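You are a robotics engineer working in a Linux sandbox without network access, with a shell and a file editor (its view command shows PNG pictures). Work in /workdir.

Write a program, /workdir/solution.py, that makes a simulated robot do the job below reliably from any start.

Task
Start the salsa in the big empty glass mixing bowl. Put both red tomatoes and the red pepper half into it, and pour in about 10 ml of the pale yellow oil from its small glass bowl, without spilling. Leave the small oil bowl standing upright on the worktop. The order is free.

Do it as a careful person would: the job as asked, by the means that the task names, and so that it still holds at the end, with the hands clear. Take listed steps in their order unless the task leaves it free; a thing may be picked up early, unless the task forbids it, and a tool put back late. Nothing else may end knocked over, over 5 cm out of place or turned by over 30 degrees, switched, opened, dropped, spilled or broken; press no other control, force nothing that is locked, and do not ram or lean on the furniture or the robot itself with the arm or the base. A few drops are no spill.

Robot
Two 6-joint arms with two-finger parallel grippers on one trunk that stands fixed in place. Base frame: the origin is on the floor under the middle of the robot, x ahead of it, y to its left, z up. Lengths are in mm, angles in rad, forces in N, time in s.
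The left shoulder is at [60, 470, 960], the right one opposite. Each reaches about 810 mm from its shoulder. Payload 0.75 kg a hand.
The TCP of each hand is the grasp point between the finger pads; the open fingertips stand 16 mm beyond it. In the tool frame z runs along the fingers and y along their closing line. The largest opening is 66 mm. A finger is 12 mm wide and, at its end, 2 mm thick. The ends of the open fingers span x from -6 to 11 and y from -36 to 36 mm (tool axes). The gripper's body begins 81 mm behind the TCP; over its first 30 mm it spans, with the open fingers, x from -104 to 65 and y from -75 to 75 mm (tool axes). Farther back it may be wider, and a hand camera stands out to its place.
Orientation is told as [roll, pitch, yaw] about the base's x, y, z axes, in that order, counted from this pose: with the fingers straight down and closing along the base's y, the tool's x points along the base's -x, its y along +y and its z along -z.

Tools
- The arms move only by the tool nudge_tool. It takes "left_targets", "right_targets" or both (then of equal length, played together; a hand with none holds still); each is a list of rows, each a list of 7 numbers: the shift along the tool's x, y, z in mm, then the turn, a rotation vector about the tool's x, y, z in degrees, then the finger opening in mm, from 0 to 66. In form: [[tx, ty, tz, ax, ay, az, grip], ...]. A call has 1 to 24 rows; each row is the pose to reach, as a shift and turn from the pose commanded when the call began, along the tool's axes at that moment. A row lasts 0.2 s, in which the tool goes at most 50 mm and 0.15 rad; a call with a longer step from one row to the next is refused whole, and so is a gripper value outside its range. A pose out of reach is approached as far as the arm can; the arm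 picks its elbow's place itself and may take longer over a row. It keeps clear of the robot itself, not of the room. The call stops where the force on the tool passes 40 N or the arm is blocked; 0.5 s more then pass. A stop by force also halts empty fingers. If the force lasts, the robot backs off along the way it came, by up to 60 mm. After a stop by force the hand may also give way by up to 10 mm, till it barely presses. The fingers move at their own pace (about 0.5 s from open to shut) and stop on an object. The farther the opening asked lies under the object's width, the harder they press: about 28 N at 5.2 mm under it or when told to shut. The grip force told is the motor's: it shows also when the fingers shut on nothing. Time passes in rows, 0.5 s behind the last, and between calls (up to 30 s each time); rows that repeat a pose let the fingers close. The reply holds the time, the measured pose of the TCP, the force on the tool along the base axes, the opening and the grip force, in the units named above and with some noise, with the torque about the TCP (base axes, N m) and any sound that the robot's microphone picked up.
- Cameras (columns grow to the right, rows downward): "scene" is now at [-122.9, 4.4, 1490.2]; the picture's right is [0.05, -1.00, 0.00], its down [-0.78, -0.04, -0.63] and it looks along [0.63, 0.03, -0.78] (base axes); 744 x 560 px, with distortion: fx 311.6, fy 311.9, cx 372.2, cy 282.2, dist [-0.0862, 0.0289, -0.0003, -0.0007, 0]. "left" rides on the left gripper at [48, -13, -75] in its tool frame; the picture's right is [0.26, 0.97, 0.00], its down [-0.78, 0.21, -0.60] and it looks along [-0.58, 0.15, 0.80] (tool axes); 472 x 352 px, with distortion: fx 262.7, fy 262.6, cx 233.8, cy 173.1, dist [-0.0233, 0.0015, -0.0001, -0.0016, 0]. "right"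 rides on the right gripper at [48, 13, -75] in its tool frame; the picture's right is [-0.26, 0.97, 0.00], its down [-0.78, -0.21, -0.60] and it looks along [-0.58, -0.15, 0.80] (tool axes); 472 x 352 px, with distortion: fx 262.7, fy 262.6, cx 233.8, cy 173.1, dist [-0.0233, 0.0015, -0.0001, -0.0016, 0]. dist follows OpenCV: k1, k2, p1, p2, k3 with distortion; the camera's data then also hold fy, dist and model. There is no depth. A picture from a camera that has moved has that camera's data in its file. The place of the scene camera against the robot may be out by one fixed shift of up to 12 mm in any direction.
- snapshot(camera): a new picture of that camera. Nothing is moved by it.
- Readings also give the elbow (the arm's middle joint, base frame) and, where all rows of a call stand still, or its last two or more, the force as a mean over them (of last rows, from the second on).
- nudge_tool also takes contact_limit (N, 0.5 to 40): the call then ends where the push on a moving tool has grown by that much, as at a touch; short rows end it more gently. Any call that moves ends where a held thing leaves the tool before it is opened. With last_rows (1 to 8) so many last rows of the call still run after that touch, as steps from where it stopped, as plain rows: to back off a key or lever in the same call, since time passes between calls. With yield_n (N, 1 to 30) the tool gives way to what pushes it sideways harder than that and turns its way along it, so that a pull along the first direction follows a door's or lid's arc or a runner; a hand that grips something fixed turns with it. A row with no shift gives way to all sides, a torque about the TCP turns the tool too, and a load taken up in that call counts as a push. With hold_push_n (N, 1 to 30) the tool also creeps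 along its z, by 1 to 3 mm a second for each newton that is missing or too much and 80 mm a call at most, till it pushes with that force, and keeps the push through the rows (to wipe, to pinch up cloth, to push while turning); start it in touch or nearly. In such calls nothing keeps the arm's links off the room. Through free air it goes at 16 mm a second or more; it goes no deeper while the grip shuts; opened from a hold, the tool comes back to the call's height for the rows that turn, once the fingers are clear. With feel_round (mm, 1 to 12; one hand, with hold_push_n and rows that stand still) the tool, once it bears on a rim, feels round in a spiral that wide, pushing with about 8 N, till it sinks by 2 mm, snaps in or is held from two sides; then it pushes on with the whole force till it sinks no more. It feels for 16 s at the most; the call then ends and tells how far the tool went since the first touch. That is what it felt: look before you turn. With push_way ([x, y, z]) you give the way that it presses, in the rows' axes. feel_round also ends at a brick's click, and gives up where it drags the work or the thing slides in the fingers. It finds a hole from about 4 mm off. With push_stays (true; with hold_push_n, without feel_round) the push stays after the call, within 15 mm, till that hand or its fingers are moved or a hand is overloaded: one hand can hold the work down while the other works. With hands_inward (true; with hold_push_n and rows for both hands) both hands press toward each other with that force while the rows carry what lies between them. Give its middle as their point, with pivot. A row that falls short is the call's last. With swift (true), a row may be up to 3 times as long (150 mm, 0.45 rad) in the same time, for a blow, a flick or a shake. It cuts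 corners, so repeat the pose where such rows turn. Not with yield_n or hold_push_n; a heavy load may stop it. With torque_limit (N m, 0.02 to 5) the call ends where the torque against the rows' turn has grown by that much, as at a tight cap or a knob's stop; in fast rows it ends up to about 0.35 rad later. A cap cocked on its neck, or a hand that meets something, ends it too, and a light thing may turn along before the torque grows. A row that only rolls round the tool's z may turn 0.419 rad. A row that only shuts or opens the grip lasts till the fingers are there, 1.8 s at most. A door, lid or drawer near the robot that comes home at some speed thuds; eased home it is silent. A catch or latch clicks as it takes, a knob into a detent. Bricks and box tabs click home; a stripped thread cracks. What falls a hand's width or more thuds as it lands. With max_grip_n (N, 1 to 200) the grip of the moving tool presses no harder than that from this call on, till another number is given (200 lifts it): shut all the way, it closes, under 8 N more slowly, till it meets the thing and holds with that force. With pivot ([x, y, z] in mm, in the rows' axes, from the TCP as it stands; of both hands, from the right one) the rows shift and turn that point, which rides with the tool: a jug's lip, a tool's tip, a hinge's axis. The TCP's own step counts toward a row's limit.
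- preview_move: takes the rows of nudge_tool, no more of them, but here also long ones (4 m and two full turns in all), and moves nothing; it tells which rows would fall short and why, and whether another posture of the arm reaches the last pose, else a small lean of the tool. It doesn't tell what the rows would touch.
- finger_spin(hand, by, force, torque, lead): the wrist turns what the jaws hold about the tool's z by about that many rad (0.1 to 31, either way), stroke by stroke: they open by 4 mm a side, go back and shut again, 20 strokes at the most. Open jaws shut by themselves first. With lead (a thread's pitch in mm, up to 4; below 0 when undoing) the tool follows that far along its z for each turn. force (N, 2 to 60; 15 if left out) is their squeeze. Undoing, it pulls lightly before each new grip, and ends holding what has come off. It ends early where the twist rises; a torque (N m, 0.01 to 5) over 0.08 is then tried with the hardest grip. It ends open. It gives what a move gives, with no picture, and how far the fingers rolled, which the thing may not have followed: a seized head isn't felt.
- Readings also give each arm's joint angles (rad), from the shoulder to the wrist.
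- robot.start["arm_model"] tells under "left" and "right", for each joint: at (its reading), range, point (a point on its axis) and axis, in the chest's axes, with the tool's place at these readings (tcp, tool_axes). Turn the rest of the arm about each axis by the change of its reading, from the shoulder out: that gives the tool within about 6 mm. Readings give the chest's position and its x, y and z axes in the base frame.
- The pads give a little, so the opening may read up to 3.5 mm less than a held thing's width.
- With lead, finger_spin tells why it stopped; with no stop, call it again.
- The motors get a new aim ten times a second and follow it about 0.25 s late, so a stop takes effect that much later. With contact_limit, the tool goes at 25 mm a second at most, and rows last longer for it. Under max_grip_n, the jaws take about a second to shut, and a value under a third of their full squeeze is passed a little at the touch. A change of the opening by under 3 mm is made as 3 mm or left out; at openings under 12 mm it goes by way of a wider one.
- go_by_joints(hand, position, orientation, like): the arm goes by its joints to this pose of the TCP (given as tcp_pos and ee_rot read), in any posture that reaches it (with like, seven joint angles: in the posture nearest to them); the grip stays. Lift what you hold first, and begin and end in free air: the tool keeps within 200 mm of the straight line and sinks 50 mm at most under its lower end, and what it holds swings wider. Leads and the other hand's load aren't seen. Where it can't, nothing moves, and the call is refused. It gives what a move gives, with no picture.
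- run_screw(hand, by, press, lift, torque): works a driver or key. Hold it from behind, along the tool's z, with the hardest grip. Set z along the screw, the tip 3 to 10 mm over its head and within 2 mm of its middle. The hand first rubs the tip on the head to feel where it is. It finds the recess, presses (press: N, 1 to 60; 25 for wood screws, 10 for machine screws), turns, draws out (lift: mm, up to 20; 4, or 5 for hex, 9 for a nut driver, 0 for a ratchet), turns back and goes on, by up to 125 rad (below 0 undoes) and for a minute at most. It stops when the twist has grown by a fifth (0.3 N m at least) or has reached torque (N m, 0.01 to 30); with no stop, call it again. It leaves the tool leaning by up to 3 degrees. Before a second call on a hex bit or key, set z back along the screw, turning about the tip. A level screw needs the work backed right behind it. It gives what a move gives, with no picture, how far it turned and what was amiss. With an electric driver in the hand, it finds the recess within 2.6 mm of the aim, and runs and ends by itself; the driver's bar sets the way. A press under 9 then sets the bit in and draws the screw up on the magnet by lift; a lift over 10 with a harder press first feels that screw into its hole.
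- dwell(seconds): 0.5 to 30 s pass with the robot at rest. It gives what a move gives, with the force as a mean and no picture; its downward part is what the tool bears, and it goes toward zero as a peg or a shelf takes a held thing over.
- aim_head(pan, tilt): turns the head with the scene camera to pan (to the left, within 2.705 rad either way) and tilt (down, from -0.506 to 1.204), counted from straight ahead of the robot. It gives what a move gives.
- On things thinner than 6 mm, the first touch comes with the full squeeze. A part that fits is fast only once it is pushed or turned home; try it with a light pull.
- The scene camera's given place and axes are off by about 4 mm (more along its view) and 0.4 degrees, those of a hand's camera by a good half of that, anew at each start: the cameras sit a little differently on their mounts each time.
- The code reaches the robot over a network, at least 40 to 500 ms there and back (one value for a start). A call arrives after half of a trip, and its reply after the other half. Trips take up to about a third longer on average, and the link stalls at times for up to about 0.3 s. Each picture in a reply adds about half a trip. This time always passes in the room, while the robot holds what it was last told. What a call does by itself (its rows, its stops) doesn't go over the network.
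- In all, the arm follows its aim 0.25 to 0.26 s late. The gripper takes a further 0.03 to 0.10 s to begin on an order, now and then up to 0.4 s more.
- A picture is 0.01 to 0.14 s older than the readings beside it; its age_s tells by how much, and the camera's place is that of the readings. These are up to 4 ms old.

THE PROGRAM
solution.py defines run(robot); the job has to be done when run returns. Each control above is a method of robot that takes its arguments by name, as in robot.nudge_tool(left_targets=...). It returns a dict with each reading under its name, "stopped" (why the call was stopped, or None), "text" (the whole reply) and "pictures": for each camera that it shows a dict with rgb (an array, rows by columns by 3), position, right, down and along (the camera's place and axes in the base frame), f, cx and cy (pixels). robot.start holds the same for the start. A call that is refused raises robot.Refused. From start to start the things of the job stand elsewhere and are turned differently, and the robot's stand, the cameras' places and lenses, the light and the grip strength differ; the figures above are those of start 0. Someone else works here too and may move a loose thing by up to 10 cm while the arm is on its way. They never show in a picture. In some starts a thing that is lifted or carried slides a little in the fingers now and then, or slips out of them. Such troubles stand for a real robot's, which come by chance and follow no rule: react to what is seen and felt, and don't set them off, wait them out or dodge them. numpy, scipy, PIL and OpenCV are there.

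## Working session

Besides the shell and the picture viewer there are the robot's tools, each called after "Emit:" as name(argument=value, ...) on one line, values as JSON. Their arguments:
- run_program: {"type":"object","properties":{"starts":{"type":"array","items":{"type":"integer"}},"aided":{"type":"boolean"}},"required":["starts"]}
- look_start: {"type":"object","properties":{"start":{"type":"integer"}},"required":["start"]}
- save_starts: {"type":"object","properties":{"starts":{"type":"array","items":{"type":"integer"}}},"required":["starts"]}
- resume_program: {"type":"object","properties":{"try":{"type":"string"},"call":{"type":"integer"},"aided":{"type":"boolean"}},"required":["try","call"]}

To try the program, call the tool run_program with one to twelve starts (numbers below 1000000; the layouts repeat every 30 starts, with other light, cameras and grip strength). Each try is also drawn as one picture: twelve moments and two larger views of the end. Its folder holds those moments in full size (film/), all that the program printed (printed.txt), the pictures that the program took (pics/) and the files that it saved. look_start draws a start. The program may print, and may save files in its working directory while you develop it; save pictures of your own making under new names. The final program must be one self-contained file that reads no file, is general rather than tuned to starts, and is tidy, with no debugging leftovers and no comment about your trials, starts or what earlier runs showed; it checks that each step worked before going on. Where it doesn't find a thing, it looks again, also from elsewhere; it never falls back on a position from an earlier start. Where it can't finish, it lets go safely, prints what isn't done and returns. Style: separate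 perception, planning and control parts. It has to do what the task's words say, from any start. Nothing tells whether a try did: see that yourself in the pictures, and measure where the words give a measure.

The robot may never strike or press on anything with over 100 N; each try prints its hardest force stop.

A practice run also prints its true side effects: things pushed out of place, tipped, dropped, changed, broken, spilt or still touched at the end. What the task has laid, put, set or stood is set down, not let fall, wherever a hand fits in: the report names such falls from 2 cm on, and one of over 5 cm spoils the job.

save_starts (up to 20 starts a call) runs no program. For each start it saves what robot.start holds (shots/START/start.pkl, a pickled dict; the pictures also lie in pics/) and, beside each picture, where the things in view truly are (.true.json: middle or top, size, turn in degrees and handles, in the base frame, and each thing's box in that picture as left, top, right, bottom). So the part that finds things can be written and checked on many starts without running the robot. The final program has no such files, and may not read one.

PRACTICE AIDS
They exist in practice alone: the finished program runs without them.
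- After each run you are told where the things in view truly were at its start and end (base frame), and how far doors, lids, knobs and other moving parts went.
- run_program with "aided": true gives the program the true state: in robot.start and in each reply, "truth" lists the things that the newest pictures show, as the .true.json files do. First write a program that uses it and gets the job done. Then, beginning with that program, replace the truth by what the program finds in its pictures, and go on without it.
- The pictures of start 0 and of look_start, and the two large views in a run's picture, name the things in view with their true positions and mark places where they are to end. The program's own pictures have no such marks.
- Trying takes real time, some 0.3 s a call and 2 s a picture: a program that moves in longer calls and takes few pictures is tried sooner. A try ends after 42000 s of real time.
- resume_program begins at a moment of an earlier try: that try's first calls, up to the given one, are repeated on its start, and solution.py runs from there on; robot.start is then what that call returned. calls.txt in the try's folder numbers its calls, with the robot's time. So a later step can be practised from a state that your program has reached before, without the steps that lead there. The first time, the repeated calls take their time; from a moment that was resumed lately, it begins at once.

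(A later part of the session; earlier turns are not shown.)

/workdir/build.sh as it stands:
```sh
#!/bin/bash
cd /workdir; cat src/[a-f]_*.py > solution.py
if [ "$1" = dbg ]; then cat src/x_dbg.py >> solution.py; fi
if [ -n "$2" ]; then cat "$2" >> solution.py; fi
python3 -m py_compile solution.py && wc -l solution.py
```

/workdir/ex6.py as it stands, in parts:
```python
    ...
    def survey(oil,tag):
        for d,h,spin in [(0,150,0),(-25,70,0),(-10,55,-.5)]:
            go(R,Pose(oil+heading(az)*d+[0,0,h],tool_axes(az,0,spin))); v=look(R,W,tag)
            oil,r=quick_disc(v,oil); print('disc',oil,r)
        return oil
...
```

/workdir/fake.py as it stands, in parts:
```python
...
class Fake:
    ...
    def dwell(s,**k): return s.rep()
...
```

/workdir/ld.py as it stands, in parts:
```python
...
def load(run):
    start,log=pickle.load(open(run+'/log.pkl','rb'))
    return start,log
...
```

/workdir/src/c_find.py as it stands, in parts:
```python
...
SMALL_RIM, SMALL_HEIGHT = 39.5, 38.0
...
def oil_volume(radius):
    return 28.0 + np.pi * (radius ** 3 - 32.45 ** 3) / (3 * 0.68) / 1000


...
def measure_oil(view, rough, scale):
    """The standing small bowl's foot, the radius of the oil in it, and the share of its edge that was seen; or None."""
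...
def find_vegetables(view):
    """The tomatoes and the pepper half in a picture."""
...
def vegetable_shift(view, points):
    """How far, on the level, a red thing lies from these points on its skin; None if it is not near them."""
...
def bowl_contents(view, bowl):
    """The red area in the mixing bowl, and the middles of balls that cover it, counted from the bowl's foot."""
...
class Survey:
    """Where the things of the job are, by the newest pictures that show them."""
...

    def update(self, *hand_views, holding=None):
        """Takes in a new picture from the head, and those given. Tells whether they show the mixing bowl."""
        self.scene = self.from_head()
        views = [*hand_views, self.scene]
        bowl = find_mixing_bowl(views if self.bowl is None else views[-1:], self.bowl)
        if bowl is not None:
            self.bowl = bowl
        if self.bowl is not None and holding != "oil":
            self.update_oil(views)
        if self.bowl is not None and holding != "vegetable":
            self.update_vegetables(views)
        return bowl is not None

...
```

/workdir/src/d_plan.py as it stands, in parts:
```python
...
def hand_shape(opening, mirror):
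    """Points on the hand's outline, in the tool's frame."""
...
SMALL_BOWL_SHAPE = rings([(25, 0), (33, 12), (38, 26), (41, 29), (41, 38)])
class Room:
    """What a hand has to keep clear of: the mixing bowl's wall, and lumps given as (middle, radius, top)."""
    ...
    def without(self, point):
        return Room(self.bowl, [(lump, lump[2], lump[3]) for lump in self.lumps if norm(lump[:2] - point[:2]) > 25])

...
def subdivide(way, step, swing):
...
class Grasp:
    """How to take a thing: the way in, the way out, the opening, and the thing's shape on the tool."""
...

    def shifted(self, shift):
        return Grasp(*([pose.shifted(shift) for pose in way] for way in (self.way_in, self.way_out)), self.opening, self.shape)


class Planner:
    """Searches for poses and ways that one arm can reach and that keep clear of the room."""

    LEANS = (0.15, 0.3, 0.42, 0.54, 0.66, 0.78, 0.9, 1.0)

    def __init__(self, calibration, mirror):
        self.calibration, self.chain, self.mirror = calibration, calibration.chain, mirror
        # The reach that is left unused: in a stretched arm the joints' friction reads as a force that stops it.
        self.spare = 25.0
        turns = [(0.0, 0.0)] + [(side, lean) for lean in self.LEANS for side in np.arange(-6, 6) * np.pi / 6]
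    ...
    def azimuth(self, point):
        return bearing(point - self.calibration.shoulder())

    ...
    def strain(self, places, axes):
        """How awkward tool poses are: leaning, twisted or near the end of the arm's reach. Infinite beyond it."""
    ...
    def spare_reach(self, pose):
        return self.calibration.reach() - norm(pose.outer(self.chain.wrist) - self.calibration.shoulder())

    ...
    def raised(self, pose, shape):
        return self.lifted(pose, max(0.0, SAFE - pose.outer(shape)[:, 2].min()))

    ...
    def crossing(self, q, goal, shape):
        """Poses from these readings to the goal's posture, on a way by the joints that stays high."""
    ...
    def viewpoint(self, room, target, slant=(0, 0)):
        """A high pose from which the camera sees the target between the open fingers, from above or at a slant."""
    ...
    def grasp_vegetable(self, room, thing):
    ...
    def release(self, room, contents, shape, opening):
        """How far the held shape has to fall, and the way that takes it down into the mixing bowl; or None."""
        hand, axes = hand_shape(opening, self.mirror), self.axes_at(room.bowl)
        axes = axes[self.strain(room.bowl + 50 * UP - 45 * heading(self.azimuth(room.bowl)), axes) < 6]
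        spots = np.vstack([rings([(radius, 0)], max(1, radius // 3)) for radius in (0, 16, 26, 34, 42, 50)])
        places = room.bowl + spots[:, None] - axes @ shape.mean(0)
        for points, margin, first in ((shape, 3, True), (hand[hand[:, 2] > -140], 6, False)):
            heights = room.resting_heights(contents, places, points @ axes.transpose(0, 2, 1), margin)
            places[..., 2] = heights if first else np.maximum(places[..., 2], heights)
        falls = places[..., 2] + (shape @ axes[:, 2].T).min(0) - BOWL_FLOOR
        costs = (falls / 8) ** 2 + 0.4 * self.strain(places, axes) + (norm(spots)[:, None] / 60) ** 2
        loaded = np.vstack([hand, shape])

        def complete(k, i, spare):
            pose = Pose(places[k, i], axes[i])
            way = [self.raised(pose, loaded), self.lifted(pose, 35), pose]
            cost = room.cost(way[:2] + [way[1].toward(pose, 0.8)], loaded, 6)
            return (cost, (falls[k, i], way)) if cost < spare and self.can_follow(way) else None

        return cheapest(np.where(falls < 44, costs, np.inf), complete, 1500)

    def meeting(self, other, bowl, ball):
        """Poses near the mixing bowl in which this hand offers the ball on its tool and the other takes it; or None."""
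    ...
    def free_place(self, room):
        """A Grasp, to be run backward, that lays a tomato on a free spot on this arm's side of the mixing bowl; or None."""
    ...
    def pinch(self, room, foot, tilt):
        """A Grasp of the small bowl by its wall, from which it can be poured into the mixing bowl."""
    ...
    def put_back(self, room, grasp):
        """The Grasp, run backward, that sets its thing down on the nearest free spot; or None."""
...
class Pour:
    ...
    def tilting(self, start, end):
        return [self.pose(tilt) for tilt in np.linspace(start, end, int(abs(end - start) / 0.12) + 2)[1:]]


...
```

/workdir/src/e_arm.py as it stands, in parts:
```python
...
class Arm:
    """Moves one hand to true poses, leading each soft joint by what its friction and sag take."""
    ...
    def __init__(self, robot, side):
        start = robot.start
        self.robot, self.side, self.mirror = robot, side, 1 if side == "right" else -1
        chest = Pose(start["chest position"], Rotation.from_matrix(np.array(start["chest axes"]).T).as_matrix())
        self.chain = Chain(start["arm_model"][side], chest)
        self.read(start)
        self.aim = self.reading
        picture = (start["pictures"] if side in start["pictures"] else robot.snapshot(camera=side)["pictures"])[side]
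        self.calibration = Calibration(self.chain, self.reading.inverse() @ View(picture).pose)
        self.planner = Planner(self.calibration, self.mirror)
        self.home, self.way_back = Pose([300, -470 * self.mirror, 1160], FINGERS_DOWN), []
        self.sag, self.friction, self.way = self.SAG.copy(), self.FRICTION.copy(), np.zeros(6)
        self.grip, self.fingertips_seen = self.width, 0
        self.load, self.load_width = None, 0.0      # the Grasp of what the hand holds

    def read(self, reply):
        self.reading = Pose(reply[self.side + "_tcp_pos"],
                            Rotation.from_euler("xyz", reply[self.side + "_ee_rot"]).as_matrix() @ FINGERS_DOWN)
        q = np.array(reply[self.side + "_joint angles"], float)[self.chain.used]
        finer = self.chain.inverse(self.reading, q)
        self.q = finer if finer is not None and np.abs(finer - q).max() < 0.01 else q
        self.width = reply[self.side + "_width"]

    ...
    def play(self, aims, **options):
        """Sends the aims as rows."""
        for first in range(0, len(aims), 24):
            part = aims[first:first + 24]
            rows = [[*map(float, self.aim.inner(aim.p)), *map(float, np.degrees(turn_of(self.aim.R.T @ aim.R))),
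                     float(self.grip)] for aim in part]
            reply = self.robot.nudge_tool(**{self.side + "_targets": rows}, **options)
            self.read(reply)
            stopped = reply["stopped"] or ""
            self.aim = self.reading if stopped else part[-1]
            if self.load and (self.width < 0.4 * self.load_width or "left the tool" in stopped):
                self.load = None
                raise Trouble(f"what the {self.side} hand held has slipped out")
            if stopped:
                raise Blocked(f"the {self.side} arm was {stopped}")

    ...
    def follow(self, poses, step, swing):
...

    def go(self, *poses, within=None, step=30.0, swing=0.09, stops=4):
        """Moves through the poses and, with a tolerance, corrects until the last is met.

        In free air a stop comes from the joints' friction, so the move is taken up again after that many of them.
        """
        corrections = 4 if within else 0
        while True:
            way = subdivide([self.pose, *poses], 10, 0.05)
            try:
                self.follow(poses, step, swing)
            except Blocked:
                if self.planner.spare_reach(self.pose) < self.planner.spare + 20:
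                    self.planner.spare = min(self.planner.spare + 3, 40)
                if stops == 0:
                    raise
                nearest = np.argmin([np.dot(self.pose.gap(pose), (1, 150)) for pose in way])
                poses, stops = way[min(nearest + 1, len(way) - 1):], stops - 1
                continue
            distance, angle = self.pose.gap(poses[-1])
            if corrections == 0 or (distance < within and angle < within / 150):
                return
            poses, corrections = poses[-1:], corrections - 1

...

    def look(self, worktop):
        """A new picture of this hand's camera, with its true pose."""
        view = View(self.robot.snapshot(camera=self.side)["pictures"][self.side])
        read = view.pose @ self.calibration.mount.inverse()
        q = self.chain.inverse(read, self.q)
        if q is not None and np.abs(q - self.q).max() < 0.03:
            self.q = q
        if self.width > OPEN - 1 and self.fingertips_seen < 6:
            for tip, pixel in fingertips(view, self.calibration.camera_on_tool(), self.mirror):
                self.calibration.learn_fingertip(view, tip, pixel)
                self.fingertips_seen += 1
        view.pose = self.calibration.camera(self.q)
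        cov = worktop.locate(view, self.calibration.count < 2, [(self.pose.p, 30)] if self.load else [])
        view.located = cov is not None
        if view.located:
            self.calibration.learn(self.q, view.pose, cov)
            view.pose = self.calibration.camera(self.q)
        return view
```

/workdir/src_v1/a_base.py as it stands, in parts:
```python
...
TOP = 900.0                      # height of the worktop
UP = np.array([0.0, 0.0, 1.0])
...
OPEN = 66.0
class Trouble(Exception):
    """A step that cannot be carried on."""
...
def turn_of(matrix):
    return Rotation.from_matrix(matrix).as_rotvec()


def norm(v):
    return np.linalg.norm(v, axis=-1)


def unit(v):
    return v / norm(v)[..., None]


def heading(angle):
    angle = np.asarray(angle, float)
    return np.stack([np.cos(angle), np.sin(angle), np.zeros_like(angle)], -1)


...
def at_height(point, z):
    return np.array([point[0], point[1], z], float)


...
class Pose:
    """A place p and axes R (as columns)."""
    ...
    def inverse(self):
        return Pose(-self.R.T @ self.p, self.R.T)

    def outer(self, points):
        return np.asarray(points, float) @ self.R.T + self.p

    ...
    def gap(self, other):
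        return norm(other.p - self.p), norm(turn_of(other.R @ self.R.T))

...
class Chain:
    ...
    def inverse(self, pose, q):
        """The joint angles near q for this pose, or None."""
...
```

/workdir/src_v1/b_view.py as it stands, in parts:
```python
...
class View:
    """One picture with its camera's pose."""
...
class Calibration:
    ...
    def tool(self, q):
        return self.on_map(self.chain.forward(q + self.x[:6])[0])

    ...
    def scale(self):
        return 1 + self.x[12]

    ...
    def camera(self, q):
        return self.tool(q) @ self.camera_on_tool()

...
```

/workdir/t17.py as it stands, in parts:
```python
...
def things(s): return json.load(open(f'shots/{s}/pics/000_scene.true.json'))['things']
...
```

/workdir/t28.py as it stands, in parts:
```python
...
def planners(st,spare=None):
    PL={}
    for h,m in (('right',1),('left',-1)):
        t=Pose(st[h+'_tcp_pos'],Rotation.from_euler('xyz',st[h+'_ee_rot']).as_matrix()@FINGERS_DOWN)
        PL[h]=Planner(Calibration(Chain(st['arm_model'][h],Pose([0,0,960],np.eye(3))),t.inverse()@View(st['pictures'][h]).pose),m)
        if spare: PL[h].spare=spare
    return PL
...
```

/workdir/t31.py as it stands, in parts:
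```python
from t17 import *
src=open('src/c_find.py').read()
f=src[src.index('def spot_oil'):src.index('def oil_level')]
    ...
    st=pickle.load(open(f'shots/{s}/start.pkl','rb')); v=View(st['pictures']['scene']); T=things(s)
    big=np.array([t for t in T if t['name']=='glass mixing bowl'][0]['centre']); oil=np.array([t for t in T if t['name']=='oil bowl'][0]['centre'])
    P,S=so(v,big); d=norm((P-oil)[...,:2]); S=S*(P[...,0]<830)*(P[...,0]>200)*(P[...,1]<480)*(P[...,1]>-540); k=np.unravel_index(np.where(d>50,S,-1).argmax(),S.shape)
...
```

```bash
cd /workdir && python3 - <<'E'
p='src/e_arm.py'; s=open(p).read()
s=s.replace('''        self.load, self.load_width = None, 0.0      # the Grasp of what the hand holds
''','''        self.holds, self.grasp, self.held_width = None, None, 0.0
''')
s=s.replace('''            if self.load and (self.width < 0.4 * self.load_width or "left the tool" in stopped):
                self.load = None
                raise Trouble(f"what the {self.side} hand held has slipped out")''','''            if self.holds and (self.width < 0.4 * self.held_width or "left the tool" in stopped):
                lost, self.holds = self.holds, None
                raise Trouble(f"the {lost} slipped out of the {self.side} hand")''')
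a=s.index('    def go(self'); b=s.index('    def look(self')
s=s[:a]+'''    def rest_of(self, way):
        """The part of the way that lies ahead of the hand."""
        way, here = subdivide(way, 10, 0.05), self.pose
        nearest = np.argmin([np.dot(here.gap(pose), (1, 150)) for pose in way])
        return way[min(nearest + 1, len(way) - 1):]

    def go(self, *poses, within=None, step=30.0, swing=0.09, stops=4):
        """Moves through the poses and, with a tolerance, corrects until the last is met.

        In free air a stop comes from the joints' friction, so the move is taken up again after that many of them.
        """
        corrections = 4 if within else 0
        while True:
            start = self.pose
            try:
                self.follow(poses, step, swing)
            except Blocked:
                if self.planner.spare_reach(self.pose) < self.planner.spare + 20:
                    self.planner.spare = min(self.planner.spare + 3, 40)
                if stops == 0:
                    raise
                poses, stops = self.rest_of([start, *poses]), stops - 1
                continue
            distance, angle = self.pose.gap(poses[-1])
            if corrections == 0 or (distance < within and angle < within / 150):
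                return
            poses, corrections = poses[-1:], corrections - 1

    def descend(self, *poses, **options):
        """Goes in among the things, and remembers the way out."""
        self.way_back = [*poses[::-1], self.pose, *self.way_back[1:]]
        self.go(*poses, stops=0, **options)

    def withdraw(self):
        """Goes back out along the way that it remembers."""
        if self.way_back:
            self.go(*self.rest_of(self.way_back), step=14, swing=0.04)
        self.way_back = []

    def travel(self, goal, **options):
        """Moves from one high pose to another, over everything. The oil bowl goes straight, which keeps it upright."""
        shape = hand_shape(OPEN, self.mirror)
        if self.holds == "oil bowl":
            self.go(goal, step=15, swing=0.04, **options)
        elif self.holds:
            self.go(*self.planner.crossing(self.q, goal, np.vstack([shape, self.grasp.shape])), step=22, swing=0.07, **options)
        else:
            self.go(*self.planner.crossing(self.q, goal, shape), step=36, swing=0.11, **options)

    def park(self):
        """Takes the hand out of the way, if it is empty."""
        self.withdraw()
        if not self.holds:
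            self.grip = OPEN
            if self.pose.gap(self.home)[0] > 40:
                self.travel(self.home)

    def take(self, name, grasp, force, least, most):
        """Shuts the fingers on a thing whose width should lie between least and most."""
        self.grip = 0.0
        self.play([self.aim] * 3, max_grip_n=force)
        if not least < self.width < most:
            self.let_go(grasp.opening)
            raise Trouble(f"the fingers missed the {name}")
        self.holds, self.grasp, self.held_width = name, grasp, self.width

    def let_go(self, opening):
        self.holds, self.grip = None, opening
        self.play([self.aim] * 3)

'''+s[b:]
s=s.replace("[(self.pose.p, 30)] if self.load else []","[(self.pose.p, 30)] if self.holds else []")
open(p,'w').write(s)

p='src/c_find.py'; s=open(p).read()
s=s.replace("def update(self, *hand_views, holding=None):","def update(self, *hand_views, holding=None):")
s=s.replace('''holding != "oil":''','''holding != "oil bowl":''').replace('''holding != "vegetable":''','''holding in (None, "oil bowl"):''')
open(p,'w').write(s)

p='src/d_plan.py'; s=open(p).read()
s=s.replace('''class Planner:
''','''class Release:
    """How to lay a thing into the mixing bowl: the way in, the pose in which to let go, and how far it then drops."""

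    def __init__(self, way_in, pose, fall):
        self.way_in, self.pose, self.fall = way_in, pose, fall


class Planner:
''')
s=s.replace('''        """How far the held shape has to fall, and the way that takes it down into the mixing bowl; or None."""''','''        """The Release that lays the held shape lowest into the mixing bowl, or None."""''')
s=s.replace("return (cost, (falls[k, i], way)) if cost","return (cost, Release(way[:2], pose, falls[k, i])) if cost")
open(p,'w').write(s)
E
cat > src/f_job.py <<'E'


# ---------------------------------------------------------------- control: the job

OIL_WANTED = 10.0
GENTLE_GRIP, FULL_GRIP = 4.5, 200.0
SLANTS = [(0, 0), (0, 0), (0.25, 0), (-0.2, 0.15), (0, -0.25), (0, 0.25)]


def planned(plan, what):
    if plan is None:
        raise Trouble(f"no way was found to {what}")
    return plan


class Job:
    def __init__(self, robot):
        self.robot = robot
        self.arms = [Arm(robot, "right"), Arm(robot, "left")]
        self.survey = None
        self.oil_arm, self.oil_radii, self.oil_standing = None, [], True
        self.put_in, self.attempts = 0, []

    # ------------------------------------------------------------ looking

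    def park(self):
        for arm in self.arms:
            arm.park()

    def room(self, without=None):
        lumps = [(thing.centre, 25, TOP + 46) if thing.kind == "tomato" else (thing.centre, 36, TOP + 31)
                 for thing in self.survey.vegetables]
        if self.survey.oil is not None:
            lumps.append((self.survey.oil, 43, TOP + SMALL_HEIGHT))
        room = Room(self.survey.bowl, lumps)
        return room if without is None else room.without(without)

    def nearest_first(self, point):
        return sorted(self.arms, key=lambda arm: norm(point - arm.chain.shoulder))

    def look_at(self, arm, target, slant=(0, 0)):
        """An empty hand's picture of the target from above, taken into the survey."""
        arm.withdraw()
        arm.grip = OPEN
        room = None if self.survey.bowl is None else self.room()
        arm.travel(planned(arm.planner.viewpoint(room, target, slant), "look at a spot"))
        view = arm.look(self.survey.worktop)
        self.survey.update(view)
        return view

    def search(self, found):
        """Looks from the head, then from each hand all over the worktop, until found() is true."""
        self.park()
        for _ in range(2):
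            self.survey.update()
            if found():
                return True
        for arm in self.arms:
            for x, y in ((350, 350), (560, 350), (520, 130), (350, 110)):
                self.look_at(arm, np.array([x, -y * arm.mirror, TOP]))
                if found():
                    self.park()
                    return True
            arm.park()
        return False

    def get_bearings(self):
        """Maps the worktop and looks for the mixing bowl. Tells whether it was found."""
        self.park()
        self.survey = Survey(self.robot)
        for arm in self.arms:
            arm.look(self.survey.worktop)
        return self.search(lambda: self.survey.bowl is not None)

    # ------------------------------------------------------------ carrying

    def enter_bowl(self, arm, plan):
        """Takes the load along the way in of plan(), and plans anew if the mixing bowl is moved. Returns the plan."""
        for _ in range(5):
            bowl, chosen = self.survey.bowl, plan()
            arm.travel(chosen.way_in[0])
            arm.look(self.survey.worktop)
            if not self.survey.update(holding=arm.holds) or norm(self.survey.bowl - bowl) > 7:
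                continue
            arm.descend(*chosen.way_in[1:], step=10, swing=0.03, within=2.5)
            self.survey.update(holding=arm.holds)
            if norm(self.survey.bowl - bowl) <= 7:
                return chosen
            arm.withdraw()
        raise Trouble("the mixing bowl was not seen standing still")

    def put_down(self, arm):
        """Sets what the hand holds back on the worktop, and takes the hand away."""
        arm.withdraw()
        name, grasp = arm.holds, arm.grasp
        grasp = arm.planner.put_back(self.room(without=grasp.place()), grasp) or grasp
        arm.travel(grasp.way_out[2])
        arm.look(self.survey.worktop)
        arm.descend(grasp.way_out[1], step=12, within=2)
        arm.descend(grasp.pose, step=3, within=1.5)
        arm.let_go(grasp.opening)
        if name == "oil bowl":
            self.survey.oil = at_height(grasp.place(), TOP + 15)
        arm.way_back = grasp.way_in[::-1]
        arm.withdraw()

    # ------------------------------------------------------------ the oil

    def oil_in_bowl(self, gauging):
        return oil_volume(self.oil_radii[gauging] / self.oil_arm.calibration.scale())

    def oil_poured(self):
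        return self.oil_in_bowl(0) - self.oil_in_bowl(-1) if self.oil_radii else 0.0

    def gauge_oil(self, arm):
        """Measures the oil in the standing small bowl, and returns the bowl's foot."""
        readings = []
        for slant in SLANTS:
            view = self.look_at(arm, self.survey.oil, slant)
            result = measure_oil(view, self.survey.oil, arm.calibration.scale())
            if result and view.located:
                foot = result[0]
                self.survey.oil = foot + 15 * UP
                readings = [reading for reading in readings if norm(reading[0] - foot) < 4]
                if unit(view.pose.p - foot)[2] > 0.88:
                    readings.append(result)
            if sum(share > 0.8 for _, _, share in readings) >= 2:
                break
        if not readings:
            self.survey.not_oil.append(self.survey.oil)
            self.survey.oil = None
            raise Trouble("the oil could not be measured")
        feet, radii, shares = zip(*readings)
        self.oil_radii.append(np.average(radii, weights=np.array(shares) ** 8))
        self.oil_standing = True
        return feet[-1]

    def pouring_tilt(self):
        return pouring_tilt(self.oil_in_bowl(0) - OIL_WANTED) - 0.017

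    def pinch_oil_bowl(self, arm, foot):
        """Takes the small bowl by its wall, and returns its pose on the tool."""
        grasp = planned(arm.planner.pinch(self.room(without=foot), foot, self.pouring_tilt()), "take the oil bowl")
        arm.grip = grasp.opening
        arm.travel(grasp.way_in[0])
        for pose, step, within, allowed in zip(grasp.way_in[1:], (16, 8), (2, 1.2), (4, 3)):
            arm.descend(pose, step=step, within=within)
            result = measure_oil(arm.look(self.survey.worktop), foot + 15 * UP, arm.calibration.scale())
            if result is None or norm(result[0] - foot) > allowed:
                raise Trouble("the oil bowl is no longer where it was")
        arm.take("oil bowl", grasp, FULL_GRIP, 1, 9)
        held = arm.pose.inverse() @ Pose(foot, np.eye(3))
        arm.grasp = Grasp(grasp.way_in[:2] + [arm.pose], grasp.way_out, grasp.opening, held.outer(SMALL_BOWL_SHAPE))
        arm.way_back, self.oil_standing = grasp.way_out, False
        arm.go(grasp.way_out[1], step=6, swing=0.02)
        arm.withdraw()
        return held

    def tip_oil_bowl(self, arm, held):
        """Carries the held bowl over the mixing bowl, tilts it till it keeps what it should, and rights it again."""
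        pour = self.enter_bowl(arm, lambda: planned(
            arm.planner.pour(self.room(without=self.survey.oil), arm.pose, held, self.pouring_tilt()), "pour"))
        tilt = self.pouring_tilt()
        try:
            arm.go(*pour.tilting(0.3, tilt - 0.04), step=5, swing=0.015)
            arm.go(pour.pose(tilt), step=2, swing=0.006)
            self.robot.dwell(seconds=8)
        finally:
            arm.go(*arm.rest_of(pour.tilting(tilt, 0.3)), step=5, swing=0.03)
            self.robot.dwell(seconds=2)

    def pour_oil(self):
        """One round of gauging and pouring. Tells whether enough oil is in."""
        if self.survey.oil is None and not self.search(lambda: self.survey.oil is not None):
            raise Trouble("the oil bowl was not found")
        arm = self.oil_arm = self.nearest_first(self.survey.oil)[0]
        foot = self.gauge_oil(arm)
        if self.oil_poured() > OIL_WANTED - 2:
            return True
        self.tip_oil_bowl(arm, self.pinch_oil_bowl(arm, foot))
        self.put_down(arm)
        return False

    # ------------------------------------------------------------ the vegetables

    def choose_arms(self, thing, contents):
        """The arm that takes the thing, and the one that can lay it low into the mixing bowl."""
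        room, routes = self.room(without=thing.centre), []
        for taker in self.nearest_first(thing.centre):
            grasp = taker.planner.grasp_vegetable(room, thing)
            others = [arm for arm in self.arms if arm is not taker and thing.kind == "tomato"]
            for layer in [taker] + others if grasp else []:
                release = layer.planner.release(room, room.bowl + contents, grasp.shape, OPEN)
                if release and release.fall < 20 and layer is taker:
                    return taker, layer
                if release:
                    routes.append((release.fall + 12 * (layer is not taker), taker, layer))
        return planned(min(routes, key=lambda route: route[0], default=None), f"move the {thing.kind}")[1:]

    def take_vegetable(self, arm, thing):
        for slant in SLANTS[1:4]:
            view = self.look_at(arm, thing.centre, slant)
            near = [other for other in find_vegetables(view) if norm(other.centre - thing.centre) < 25]
            if near and view.located:
                break
        else:
            raise Trouble(f"the {thing.kind} is no longer where it was")
        thing = near[0]
        grasp = planned(arm.planner.grasp_vegetable(self.room(without=thing.centre), thing), f"take the {thing.kind}")
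        arm.travel(grasp.way_in[0])
        arm.descend(grasp.way_in[1], step=16, within=2)
        grasp = grasp.shifted(self.offset(arm, thing.kind, grasp.pose.outer(grasp.shape), 8))
        arm.descend(grasp.pose, step=8, within=1.5)
        self.offset(arm, thing.kind, grasp.pose.outer(grasp.shape), 9)
        arm.take(thing.kind, grasp, GENTLE_GRIP, 25, OPEN - 1)
        self.survey.vegetables = [other for other in self.survey.vegetables if norm(other.centre - thing.centre) > 35]
        arm.way_back = grasp.way_out
        arm.withdraw()

    def offset(self, arm, kind, points, allowed):
        """How far the hand's camera sees a vegetable from the points at which it is expected."""
        shift = vegetable_shift(arm.look(self.survey.worktop), points)
        if shift is None or norm(shift) > allowed:
            raise Trouble(f"the {kind} is no longer where it was")
        return shift

    def hand_over(self, giver, taker):
        """Passes a tomato to the hand that reaches better into the mixing bowl."""
        ball = giver.grasp.shape.mean(0)
        offer, take = planned(giver.planner.meeting(taker.planner, self.survey.bowl, ball), "pass the tomato on")
        grasp = planned(taker.planner.free_place(self.room()), "lay the tomato aside if need be")
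        giver.travel(offer)
        giver.look(self.survey.worktop)
        giver.go(offer, within=2)
        taker.travel(take.shifted(-70 * take.R[:, 2]))
        taker.look(self.survey.worktop)
        taker.descend(take.shifted(-45 * take.R[:, 2]), step=12, within=2)
        shift = self.offset(taker, "tomato", giver.pose.outer(giver.grasp.shape), 14)
        taker.descend(take.shifted(shift), step=8, within=1.5)
        self.offset(taker, "tomato", giver.pose.outer(giver.grasp.shape) + shift, 8)
        taker.take("tomato", grasp, GENTLE_GRIP, 35, 56)
        taker.way_back, giver.way_back = [], [offer, offer.shifted(-70 * offer.R[:, 2])]
        giver.let_go(OPEN)
        giver.park()

    def lay_in_bowl(self, arm, contents):
        opening = min(OPEN, round(arm.width) + 14)
        release = self.enter_bowl(arm, lambda: planned(
            arm.planner.release(self.room(), self.survey.bowl + contents, arm.grasp.shape, opening), "reach into the bowl"))
        arm.descend(release.pose, step=6, within=3)
        arm.let_go(opening)
        arm.withdraw()

    def add_vegetable(self):
        """One round of looking and moving a vegetable. Tells whether none is left outside the bowl."""
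        if not self.search(lambda: self.survey.vegetables or self.put_in >= 3) or not self.survey.vegetables:
            return True
        thing = min(self.survey.vegetables, key=lambda thing: (
            sum(norm(thing.centre - place) < 40 for place in self.attempts) // 2, thing.kind != "tomato", thing.centre[0]))
        self.attempts.append(thing.centre)
        area, balls = bowl_contents(self.survey.scene, self.survey.bowl)
        contents = np.reshape(balls, (-1, 3))
        taker, layer = self.choose_arms(thing, contents)
        self.take_vegetable(taker, thing)
        try:
            if layer is not taker:
                self.hand_over(taker, layer)
            self.lay_in_bowl(layer, contents)
        finally:
            self.clear_hands()
            self.put_in += bowl_contents(self.survey.scene, self.survey.bowl)[0] > area + 500
        return False

    # ------------------------------------------------------------ the whole

    def clear_hands(self):
        """Sets down whatever is held, takes both hands out of the way and looks again."""
        for arm in sorted(self.arms, key=lambda arm: arm.holds is not None):
            for _ in range(4):
                try:
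                    if arm.holds:
                        self.put_down(arm)
                    arm.park()
                    break
                except (Trouble, self.robot.Refused):
                    arm.way_back = [arm.pose, arm.planner.raised(arm.pose, hand_shape(OPEN, arm.mirror))]
        if self.survey:
            self.survey.update()

    def repeat(self, step, rounds):
        """Repeats a step until it reports success; after trouble the hands are cleared and the next round looks anew."""
        for _ in range(rounds):
            try:
                if step():
                    return True
            except (Trouble, self.robot.Refused) as trouble:
                print(f"Trying again: {trouble}.")
                self.clear_hands()
            if any(arm.holds for arm in self.arms):
                break
        return False

    def left_to_do(self):
        left = [f"the {arm.holds} could not be set down" for arm in self.arms if arm.holds]
        left += [f"a {thing.kind} lies outside the bowl" for thing in self.survey.vegetables]
        if self.put_in + len(self.survey.vegetables) < 3:
            left.append(f"only {self.put_in} of the three vegetables were seen to go in")
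        if not self.oil_standing:
            left.append("the oil bowl was not seen standing again, so the oil that went in is not known")
        elif abs(self.oil_poured() - OIL_WANTED) > 3:
            left.append(f"{self.oil_poured():.0f} ml of oil went in instead of {OIL_WANTED:.0f}")
        return left


def run(robot):
    job = Job(robot)
    if not job.repeat(job.get_bearings, 2):
        print("Not done: the mixing bowl was not found.")
        return
    job.repeat(job.pour_oil, 7)
    job.repeat(job.add_vegetable, 10)
    job.clear_hands()
    left = job.left_to_do()
    print("Not done: " + "; ".join(left) + "." if left else f"Done, with {job.oil_poured():.1f} ml of oil.")
E
python3 - <<'E'
p='/workdir/src/d_plan.py'; s=open(p).read()
s=s.replace('''    def shifted(self, shift):
        return Grasp(''','''    def place(self):
        return self.pose.outer(self.shape).mean(0)

    def shifted(self, shift):
        return Grasp(''')
open(p,'w').write(s)
E
cat > t32.py <<'E'
from t28 import *
spare=float(sys.argv[1])
for s in map(int,sys.argv[2:]):
    st=pickle.load(open(f'shots/{s}/start.pkl','rb')); v=View(st['pictures']['scene']); PL=planners(st,spare); T=things(s)
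    g=lambda n:[np.array(t['centre']) for t in T if t['name']==n]
    big=at_height(g('glass mixing bowl')[0],TOP); oil=at_height(g('oil bowl')[0],TOP)
    F=find_vegetables(v)
    lumps=[(oil,42,938)]+[(f.centre,25 if f.kind=='tomato' else 36,946 if f.kind=='tomato' else 931) for f in F]
    room=Room(big,lumps); line='%2d L%.0f R%.0f'%(s,norm((big-[60,470,0])[:2]),norm((big-[60,-470,0])[:2])); contents=[]
    t0=time.time(); R=PL['right']
    vp=R.viewpoint(room,oil+15*UP); pin=R.pinch(room.without(oil),oil,.73)
    if pin:
        pour=R.pour(room.without(oil),pin.way_out[-1],pin.pose.inverse()@Pose(oil,np.eye(3)),.73)
        line+=' vp%3.0f pin%3.0f pour%3.0f/%3.0f'%(R.spare_reach(vp),R.spare_reach(pin.pose),R.spare_reach(pour.pose(.3)),R.spare_reach(pour.pose(.73)))
    else: line+=' NOPINCH'
    for f in sorted(F,key=lambda f:(f.kind!='tomato',f.centre[0])):
        room=room.without(f.centre); h='left' if f.kind=='tomato' else 'right'
        gr=PL[h].grasp_vegetable(room,f)
        if not gr: line+=' | NOGRASP'; continue
        r=PL[h].release(room,contents,gr.shape,66); tag=h[0]
        if h=='left' and (not r or r.fall>=20):
            r2=R.release(room,contents,gr.shape,66)
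            if r2 and (not r or r2.fall+12<r.fall):
                r=r2; tag='H'; h='right'
                if not PL['left'].meeting(R,big,gr.shape.mean(0)): tag+='nomeet'
                if not R.free_place(room): tag+='noplace'
        line+=' | %s %s '%(f.kind[:3],tag)+('NONE' if not r else 'f%2.0f l%.2f s%3.0f'%(r.fall,np.arccos(-r.pose.R[2,2]),PL[h].spare_reach(r.pose)))
        if r:
            c=at_height(r.pose.outer(gr.shape).mean(0)-big,0); c*=min(1,34/norm(c))
            for o in contents:
                d=at_height(o-big-c,0)
                if norm(d)<47: o+=unit(d)*(47-norm(d))
            contents.append(at_height(big+c,928))
    print(line,'%.0fs'%(time.time()-t0),flush=True)
E
(python3 t32.py 25 $(seq 0 14) > v/a.txt & python3 t32.py 25 $(seq 15 29) > v/b.txt; wait; cat v/a.txt v/b.txt)
```

```text
 0 L574 R589 vp 56 pin123 pour 46/ 94 | tom l f 2 l0.30 s 63 | tom l f14 l0.54 s 57 | pep r f20 l0.15 s 31 2s
 1 L618 R517 vp 67 pin177 pour 65/135 | tom l f 2 l0.42 s 37 | tom l f 5 l0.54 s 27 | pep r f 6 l0.66 s 62 2s
 2 L582 R547 vp 78 pin204 pour 41/111 | tom l f 2 l0.30 s 56 | tom l f14 l0.42 s 40 | pep r f18 l0.15 s 32 2s
 3 L721 R676 vp 54 pin 60 pour 26/ 76 | tom H f16 l0.90 s 26 | tom H f36 l1.00 s 29 | pep r f38 l0.66 s 33 1s
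 4 L630 R630 vp 57 pin138 pour 34/ 74 | tom l f 3 l0.66 s 56 | tom H f 2 l0.66 s 32 | pep r f22 l0.42 s 26 1s
 5 L591 R591 vp 44 pin117 pour 45/ 92 | tom l f 2 l0.30 s 47 | tom l f14 l0.66 s 70 | pep r f16 l0.42 s 30 2s
 6 L680 R523 vp 65 pin190 pour 49/125 | tom l f16 l0.90 s 25 | tom H f 2 l0.00 s 53 | pep r f17 l0.30 s 70 2s
 7 L506 R649 vp 91 pin215 pour 32/ 88 | tom l f 2 l0.00 s 67 | tom l f15 l0.15 s 50 | pep r f29 l0.78 s 38 2s
 8 L541 R629 vp 68 pin194 pour 39/ 72 | tom l f 2 l0.15 s 63 | tom l f14 l0.54 s 97 | pep r f27 l0.66 s 27 2s
 9 L650 R607 vp 63 pin 74 pour 38/ 74 | tom l f 4 l0.66 s 36 | tom H f 2 l0.66 s 55 | pep r f14 l0.30 s 36 1s
10 L640 R595 vp 58 pin 99 pour 45/ 87 | tom l f 4 l0.66 s 46 | tom H f 2 l0.54 s 46 | pep r f13 l0.15 s 26 1s
11 L570 R556 vp 57 pin132 pour 42/105 | tom l f 2 l0.30 s 67 | tom l f14 l0.54 s 59 | pep r f20 l0.30 s 40 1s
12 L571 R553 vp 55 pin133 pour 54/109 | tom l f 2 l0.30 s 66 | tom l f15 l0.54 s 63 | pep r f18 l0.15 s 27 2s
13 L680 R523 vp 77 pin163 pour 62/131 | tom l f16 l0.90 s 25 | tom H f 2 l0.15 s 83 | pep r f12 l0.66 s116 2s
14 L592 R595 vp 51 pin166 pour 43/ 87 | tom l f 2 l0.30 s 46 | tom l f15 l0.54 s 44 | pep r f21 l0.15 s 42 1s
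15 L661 R521 vp 47 pin114 pour 61/132 | tom l f 8 l0.78 s 32 | tom H f 2 l0.00 s 55 | pep r f15 l0.30 s 73 2s
16 L695 R516 vp 65 pin190 pour 57/132 | tom H f 2 l0.00 s 56 | tom H f13 l0.54 s118 | pep r f16 l0.30 s 84 2s
17 L638 R560 vp 45 pin158 pour 53/102 | tom l f 4 l0.66 s 48 | tom H f 3 l0.15 s 62 | pep r f13 l0.90 s119 2s
18 L576 R596 vp 48 pin127 pour 37/ 87 | tom l f 2 l0.30 s 61 | tom l f14 l0.66 s 85 | pep r f18 l0.42 s 27 1s
19 L604 R622 vp 53 pin122 pour 28/ 57 | tom l f 2 l0.42 s 49 | tom l f 5 l0.15 s 26 | pep r f25 l0.66 s 31 1s
20 L704 R622 vp 49 pin 55 pour 27/ 58 | tom H f 2 l0.54 s 47 | tom H f10 l0.42 s 28 | pep r f26 l0.30 s 25 1s
21 L651 R516 vp 72 pin198 pour 60/134 | tom l f 2 l0.66 s 28 | tom H f 2 l0.00 s 60 | pep r f14 l0.42 s 86 2s
22 L723 R535 vp 55 pin135 pour 57/122 | tom H f 2 l0.15 s 69 | tom H f15 l0.15 s 51 | pep r f19 l0.15 s 49 2s
23 L641 R588 vp 48 pin 59 pour 43/ 95 | tom l f 4 l0.66 s 45 | tom H f 2 l0.42 s 46 | pep r f12 l0.15 s 29 1s
24 L609 R579 vp 51 pin118 pour 37/ 84 | tom l f 2 l0.42 s 45 | tom l f11 l0.30 s 30 | pep r f18 l0.42 s 27 1s
25 L663 R640 vp 57 pin 57 pour 35/ 57 | tom l f10 l0.78 s 29 | tom H f 7 l0.78 s 36 | pep r f26 l0.42 s 29 1s
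26 L645 R635 vp 41 pin 51 pour 33/ 68 | tom l f 2 l0.66 s 42 | tom H f 5 l0.66 s 36 | pep r f21 l0.54 s 40 1s
27 L635 R543 vp 63 pin148 pour 52/117 | tom l f 4 l0.66 s 51 | tom H f 2 l0.15 s 78 | pep r f11 l0.90 s137 2s
28 L618 R557 vp 62 pin147 pour 52/104 | tom l f 2 l0.54 s 49 | tom l f 9 l0.42 s 32 | pep r f 6 l0.15 s 37 1s
29 L492 R596 vp 50 pin109 pour 45/ 85 | tom l f 2 l0.00 s 80 | tom l f13 l0.54 s139 | pep r f19 l0.54 s 36 2s/workdir/t32.py:29: RuntimeWarning: divide by zero encountered in scalar divide
  c=at_height(r.pose.outer(gr.shape).mean(0)-big,0); c*=min(1,34/norm(c))
```

```bash
cd /workdir && python3 - <<'E'
p='src/d_plan.py'; s=open(p).read()
s=s.replace('''        costs = (falls / 8) ** 2 + 0.4 * self.strain(places, axes) + (norm(spots)[:, None] / 60) ** 2
''','''        # The first thing goes to one side, which leaves room for the others.
        aside = norm(spots - 40 * heading(self.azimuth(room.bowl) + 1.1 * self.mirror)) / 16
        costs = (falls / 8) ** 2 + 0.4 * self.strain(places, axes) + (norm(spots) / 60 if len(contents) else aside)[:, None] ** 2
''')
open(p,'w').write(s)
E
sed -i 's/c\*=min(1,34\/norm(c))/c*=min(1,34\/(norm(c)+1e-9))/' t32.py
(python3 t32.py 25 $(seq 0 14) > v/a.txt & python3 t32.py 25 $(seq 15 29) > v/b.txt; wait; cat v/a.txt v/b.txt | cut -c1-13,38-)
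```

```text
 0 L574 R589  | tom l f 4 l0.30 s 50 | tom l f 2 l0.15 s 42 | pep r f19 l0.66 s 46 2s
 1 L618 R517  | tom l f 7 l0.54 s 44 | tom l f 2 l0.66 s 46 | pep r f 2 l0.15 s 57 2s
 2 L582 R547  | tom l f 3 l0.54 s 42 | tom l f 2 l0.30 s 53 | pep r f15 l0.30 s 54 1s
 3 L721 R676  | tom H f22 l1.00 s 32 | tom H f26 l1.00 s 26 | pep r f38 l0.66 s 33 1s
 4 L630 R630  | tom l f 6 l0.66 s 41 | tom l f15 l0.90 s 54 | pep r f16 l0.54 s 31 1s
 5 L591 R591  | tom l f 3 l0.54 s 58 | tom l f 2 l0.30 s 43 | pep r f16 l0.30 s 27 2s
 6 L680 R523  | tom l f17 l0.90 s 25 | tom H f 2 l0.15 s 55 | pep r f 7 l0.15 s 62 2s
 7 L506 R649  | tom l f 2 l0.15 s 72 | tom l f 2 l0.00 s 75 | pep r f32 l0.78 s 37 2s
 8 L541 R629  | tom l f 2 l0.30 s 65 | tom l f 2 l0.15 s 72 | pep r f25 l0.54 s 45 1s
 9 L650 R607  | tom l f 5 l0.78 s 25 | tom H f 2 l0.54 s 55 | pep r f19 l0.30 s 33 1s
10 L640 R595  | tom l f 2 l0.66 s 31 | tom l f14 l0.78 s 29 | pep r f 2 l0.66 s 60 1s
11 L570 R556  | tom l f 2 l0.42 s 43 | tom l f 2 l0.15 s 46 | pep r f15 l0.54 s 35 1s
12 L571 R553  | tom l f 2 l0.42 s 41 | tom l f 2 l0.15 s 44 | pep r f13 l0.54 s 37 2s
13 L680 R523  | tom l f16 l0.90 s 25 | tom H f 2 l0.15 s 83 | pep r f12 l0.66 s116 2s
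14 L592 R595  | tom l f 2 l0.42 s 38 | tom l f 2 l0.30 s 41 | pep r f15 l0.30 s 30 1s
15 L661 R521  | tom l f 7 l0.78 s 26 | tom H f 2 l0.15 s 68 | pep r f14 l0.30 s 35 2s
16 L695 R516  | tom H f 2 l0.15 s 54 | tom H f 2 l0.15 s 93 | pep r f11 l0.42 s 61 2s
17 L638 R560  | tom l f 2 l0.66 s 32 | tom l f15 l0.78 s 32 | pep r f 2 l0.30 s 48 1s
18 L576 R596  | tom l f 2 l0.42 s 53 | tom l f 2 l0.15 s 39 | pep r f25 l0.42 s 48 1s
19 L604 R622  | tom l f 3 l0.54 s 48 | tom l f 2 l0.30 s 28 | pep r f23 l0.42 s 31 1s
20 L704 R622  | tom H f 6 l0.66 s 53 | tom H f 2 l0.54 s 27 | pep r f21 l0.30 s 25 1s
21 L651 R516  | tom l f10 l0.78 s 32 | tom H f 2 l0.15 s 74 | pep r f17 l0.15 s 63 2s
22 L723 R535  | tom H f 2 l0.15 s 53 | tom H f 2 l0.15 s 74 | pep r f17 l0.30 s 71 2s
23 L641 R588  | tom l f 2 l0.66 s 30 | tom l f15 l0.78 s 28 | pep r f 2 l0.66 s 66 1s
24 L609 R579  | tom l f 2 l0.54 s 42 | tom l f 2 l0.30 s 25 | pep r f11 l0.15 s 30 1s
25 L663 R640  | tom l f16 l0.78 s 25 | tom l f19 l0.90 s 25 | pep r f 9 l0.78 s 35 1s
26 L645 R635  | tom l f 4 l0.66 s 28 | tom l f14 l0.78 s 29 | pep r f 3 l0.78 s 40 1s
27 L635 R543  | tom l f 2 l0.66 s 34 | tom l f14 l0.78 s 37 | pep r f 2 l0.15 s 59 1s
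28 L618 R557  | tom l f 2 l0.66 s 51 | tom l f 9 l0.42 s 32 | pep r f 3 l0.15 s 40 1s
29 L492 R596  | tom l f 2 l0.00 s 72 | tom l f 2 l0.15 s103 | pep r f12 l0.54 s 29 2s
```

```bash
cd /workdir && cat > src/x_dbg.py <<'E'


import pickle, time, traceback
np.set_printoptions(suppress=True, precision=2, linewidth=200)
LOG=[]; CALLS=[]
class Rec:
    def __init__(s,r): s.r=r; s.start=r.start; s.Refused=r.Refused; s.n=0; s.t=0; s.truth=r.start.get('truth')
    def __getattr__(s,name):
        f=getattr(s.r,name)
        def g(**kw):
            if s.n>int(LIMIT): raise KeyboardInterrupt('too many calls')
            rep=f(**kw); s.n+=1; s.t=rep.get('t',s.t)
            if 'truth' in rep: s.truth=rep['truth']
            if name in('nudge_tool','dwell'):
                s.rep=rep; CALLS.append((s.n,name,kw,{k:v for k,v in rep.items() if k not in('pictures','text','truth')}))
                for line in rep['text'].split('\n'):
                    if line and not line.startswith(('t:','left_','right_','chest','head','left joints','right joints','truth')) and 'stops so far' not in line: print('  [%d] TEXT'%s.n,line[:120])
            if name=='snapshot': s.pic=rep['pictures'][kw['camera']]
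            return rep
        return g
LIMIT=400
def PR(p): return (p.p,p.R)
def keep(robot,tag,view,**kw):
    LOG.append(dict(tag=tag,n=robot.n,t=robot.t,pic=robot.pic,pose=PR(view.pose),truth=robot.truth,**kw))
def caller():
    return '/'.join(f.name for f in traceback.extract_stack()[:-2] if f.name in vars(Job) and f.name not in('repeat',))
_go,_look,_scene,_take,_let,_update=Arm.go,Arm.look,Survey.from_head,Arm.take,Arm.let_go,Survey.update
def go(arm,*poses,**kw):
    n=arm.robot.n; _go(arm,*poses,**kw); a=arm.pose; b=poses[-1]; r=arm.robot.rep
    print('[%d %.0fs] go'%(arm.robot.n,arm.robot.t),caller().split('/')[-1],arm.side[0],b.p.round(),'lean %.2f'%np.arccos(-b.R[2,2]),'sp %.0f'%arm.planner.spare_reach(a),'calls',arm.robot.n-n,'err',(a.p-b.p).round(1),np.degrees(turn_of(a.R@b.R.T)).round(1),'w',arm.width,'F %.0f'%norm(np.array(r[arm.side+'_contact_force'])))
def look(arm,W):
    e=arm.calibration.camera(arm.q); v=_look(arm,W)
    print('[%d] look'%arm.robot.n,arm.side[0],v.located,'upd',(v.pose.p-e.p).round(1),np.degrees(turn_of(v.pose.R@e.R.T)).round(1),'scale %.4f+-%.4f'%(arm.calibration.scale(),arm.calibration.cov[12,12]**.5))
    keep(arm.robot,caller(),v,side=arm.side,tool=PR(arm.pose),q=arm.q,width=arm.width,x=arm.calibration.x.copy(),located=v.located,holds=arm.holds,shape=arm.grasp.shape if arm.holds else None)
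    return v
def scene(s):
    v=_scene(s); keep(s.robot,'scene '+caller(),v,side='scene'); return v
def take(arm,*a):
    try: _take(arm,*a)
    finally: print('[%d] TAKE'%arm.robot.n,a[0],arm.width,arm.robot.rep[arm.side+'_finger_force'])
def let(arm,o):
    w=arm.width; _let(arm,o); print('[%d] LETGO'%arm.robot.n,w,'->',arm.width)
def update(s,*a,**k):
    r=_update(s,*a,**k); print('   survey',r,'bowl',None if s.bowl is None else s.bowl[:2],'oil',None if s.oil is None else s.oil[:2].round(),[(t.kind[:3],*map(int,t.centre[:2].round())) for t in s.vegetables]); return r
Arm.go,Arm.look,Survey.from_head,Arm.take,Arm.let_go,Survey.update=go,look,scene,take,let,update
def spy(name,show=lambda r,a:r,owner=None):
    f=getattr(owner,name) if owner else globals()[name]
    def g(*a,**k):
        r=f(*a,**k); print('  ',name,None if r is None else show(r,a)); return r
    if owner: setattr(owner,name,g)
    else: globals()[name]=g
spy('measure_oil',lambda r,a:'%s %.2f ml share %.2f'%(r[0][:2],oil_volume(r[1]/a[2]),r[2])); spy('vegetable_shift'); spy('bowl_contents',lambda r,a:(r[0],[b[:2] for b in r[1]])); spy('pouring_tilt',lambda r,a:np.degrees(r))
spy('release',lambda r,a:'fall %.0f at %s'%(r.fall,(r.pose.outer(a[3]).mean(0)-a[1].bowl).round()),Planner)
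_run=run
def run(robot):
    robot=Rec(robot)
    try: _run(robot)
    except KeyboardInterrupt as e: print(e)
    finally: pickle.dump((robot.start,LOG),open('log.pkl','wb')); pickle.dump(CALLS,open('calls.pkl','wb'))
E
./build.sh dbg
```

```text
1593 solution.py
```

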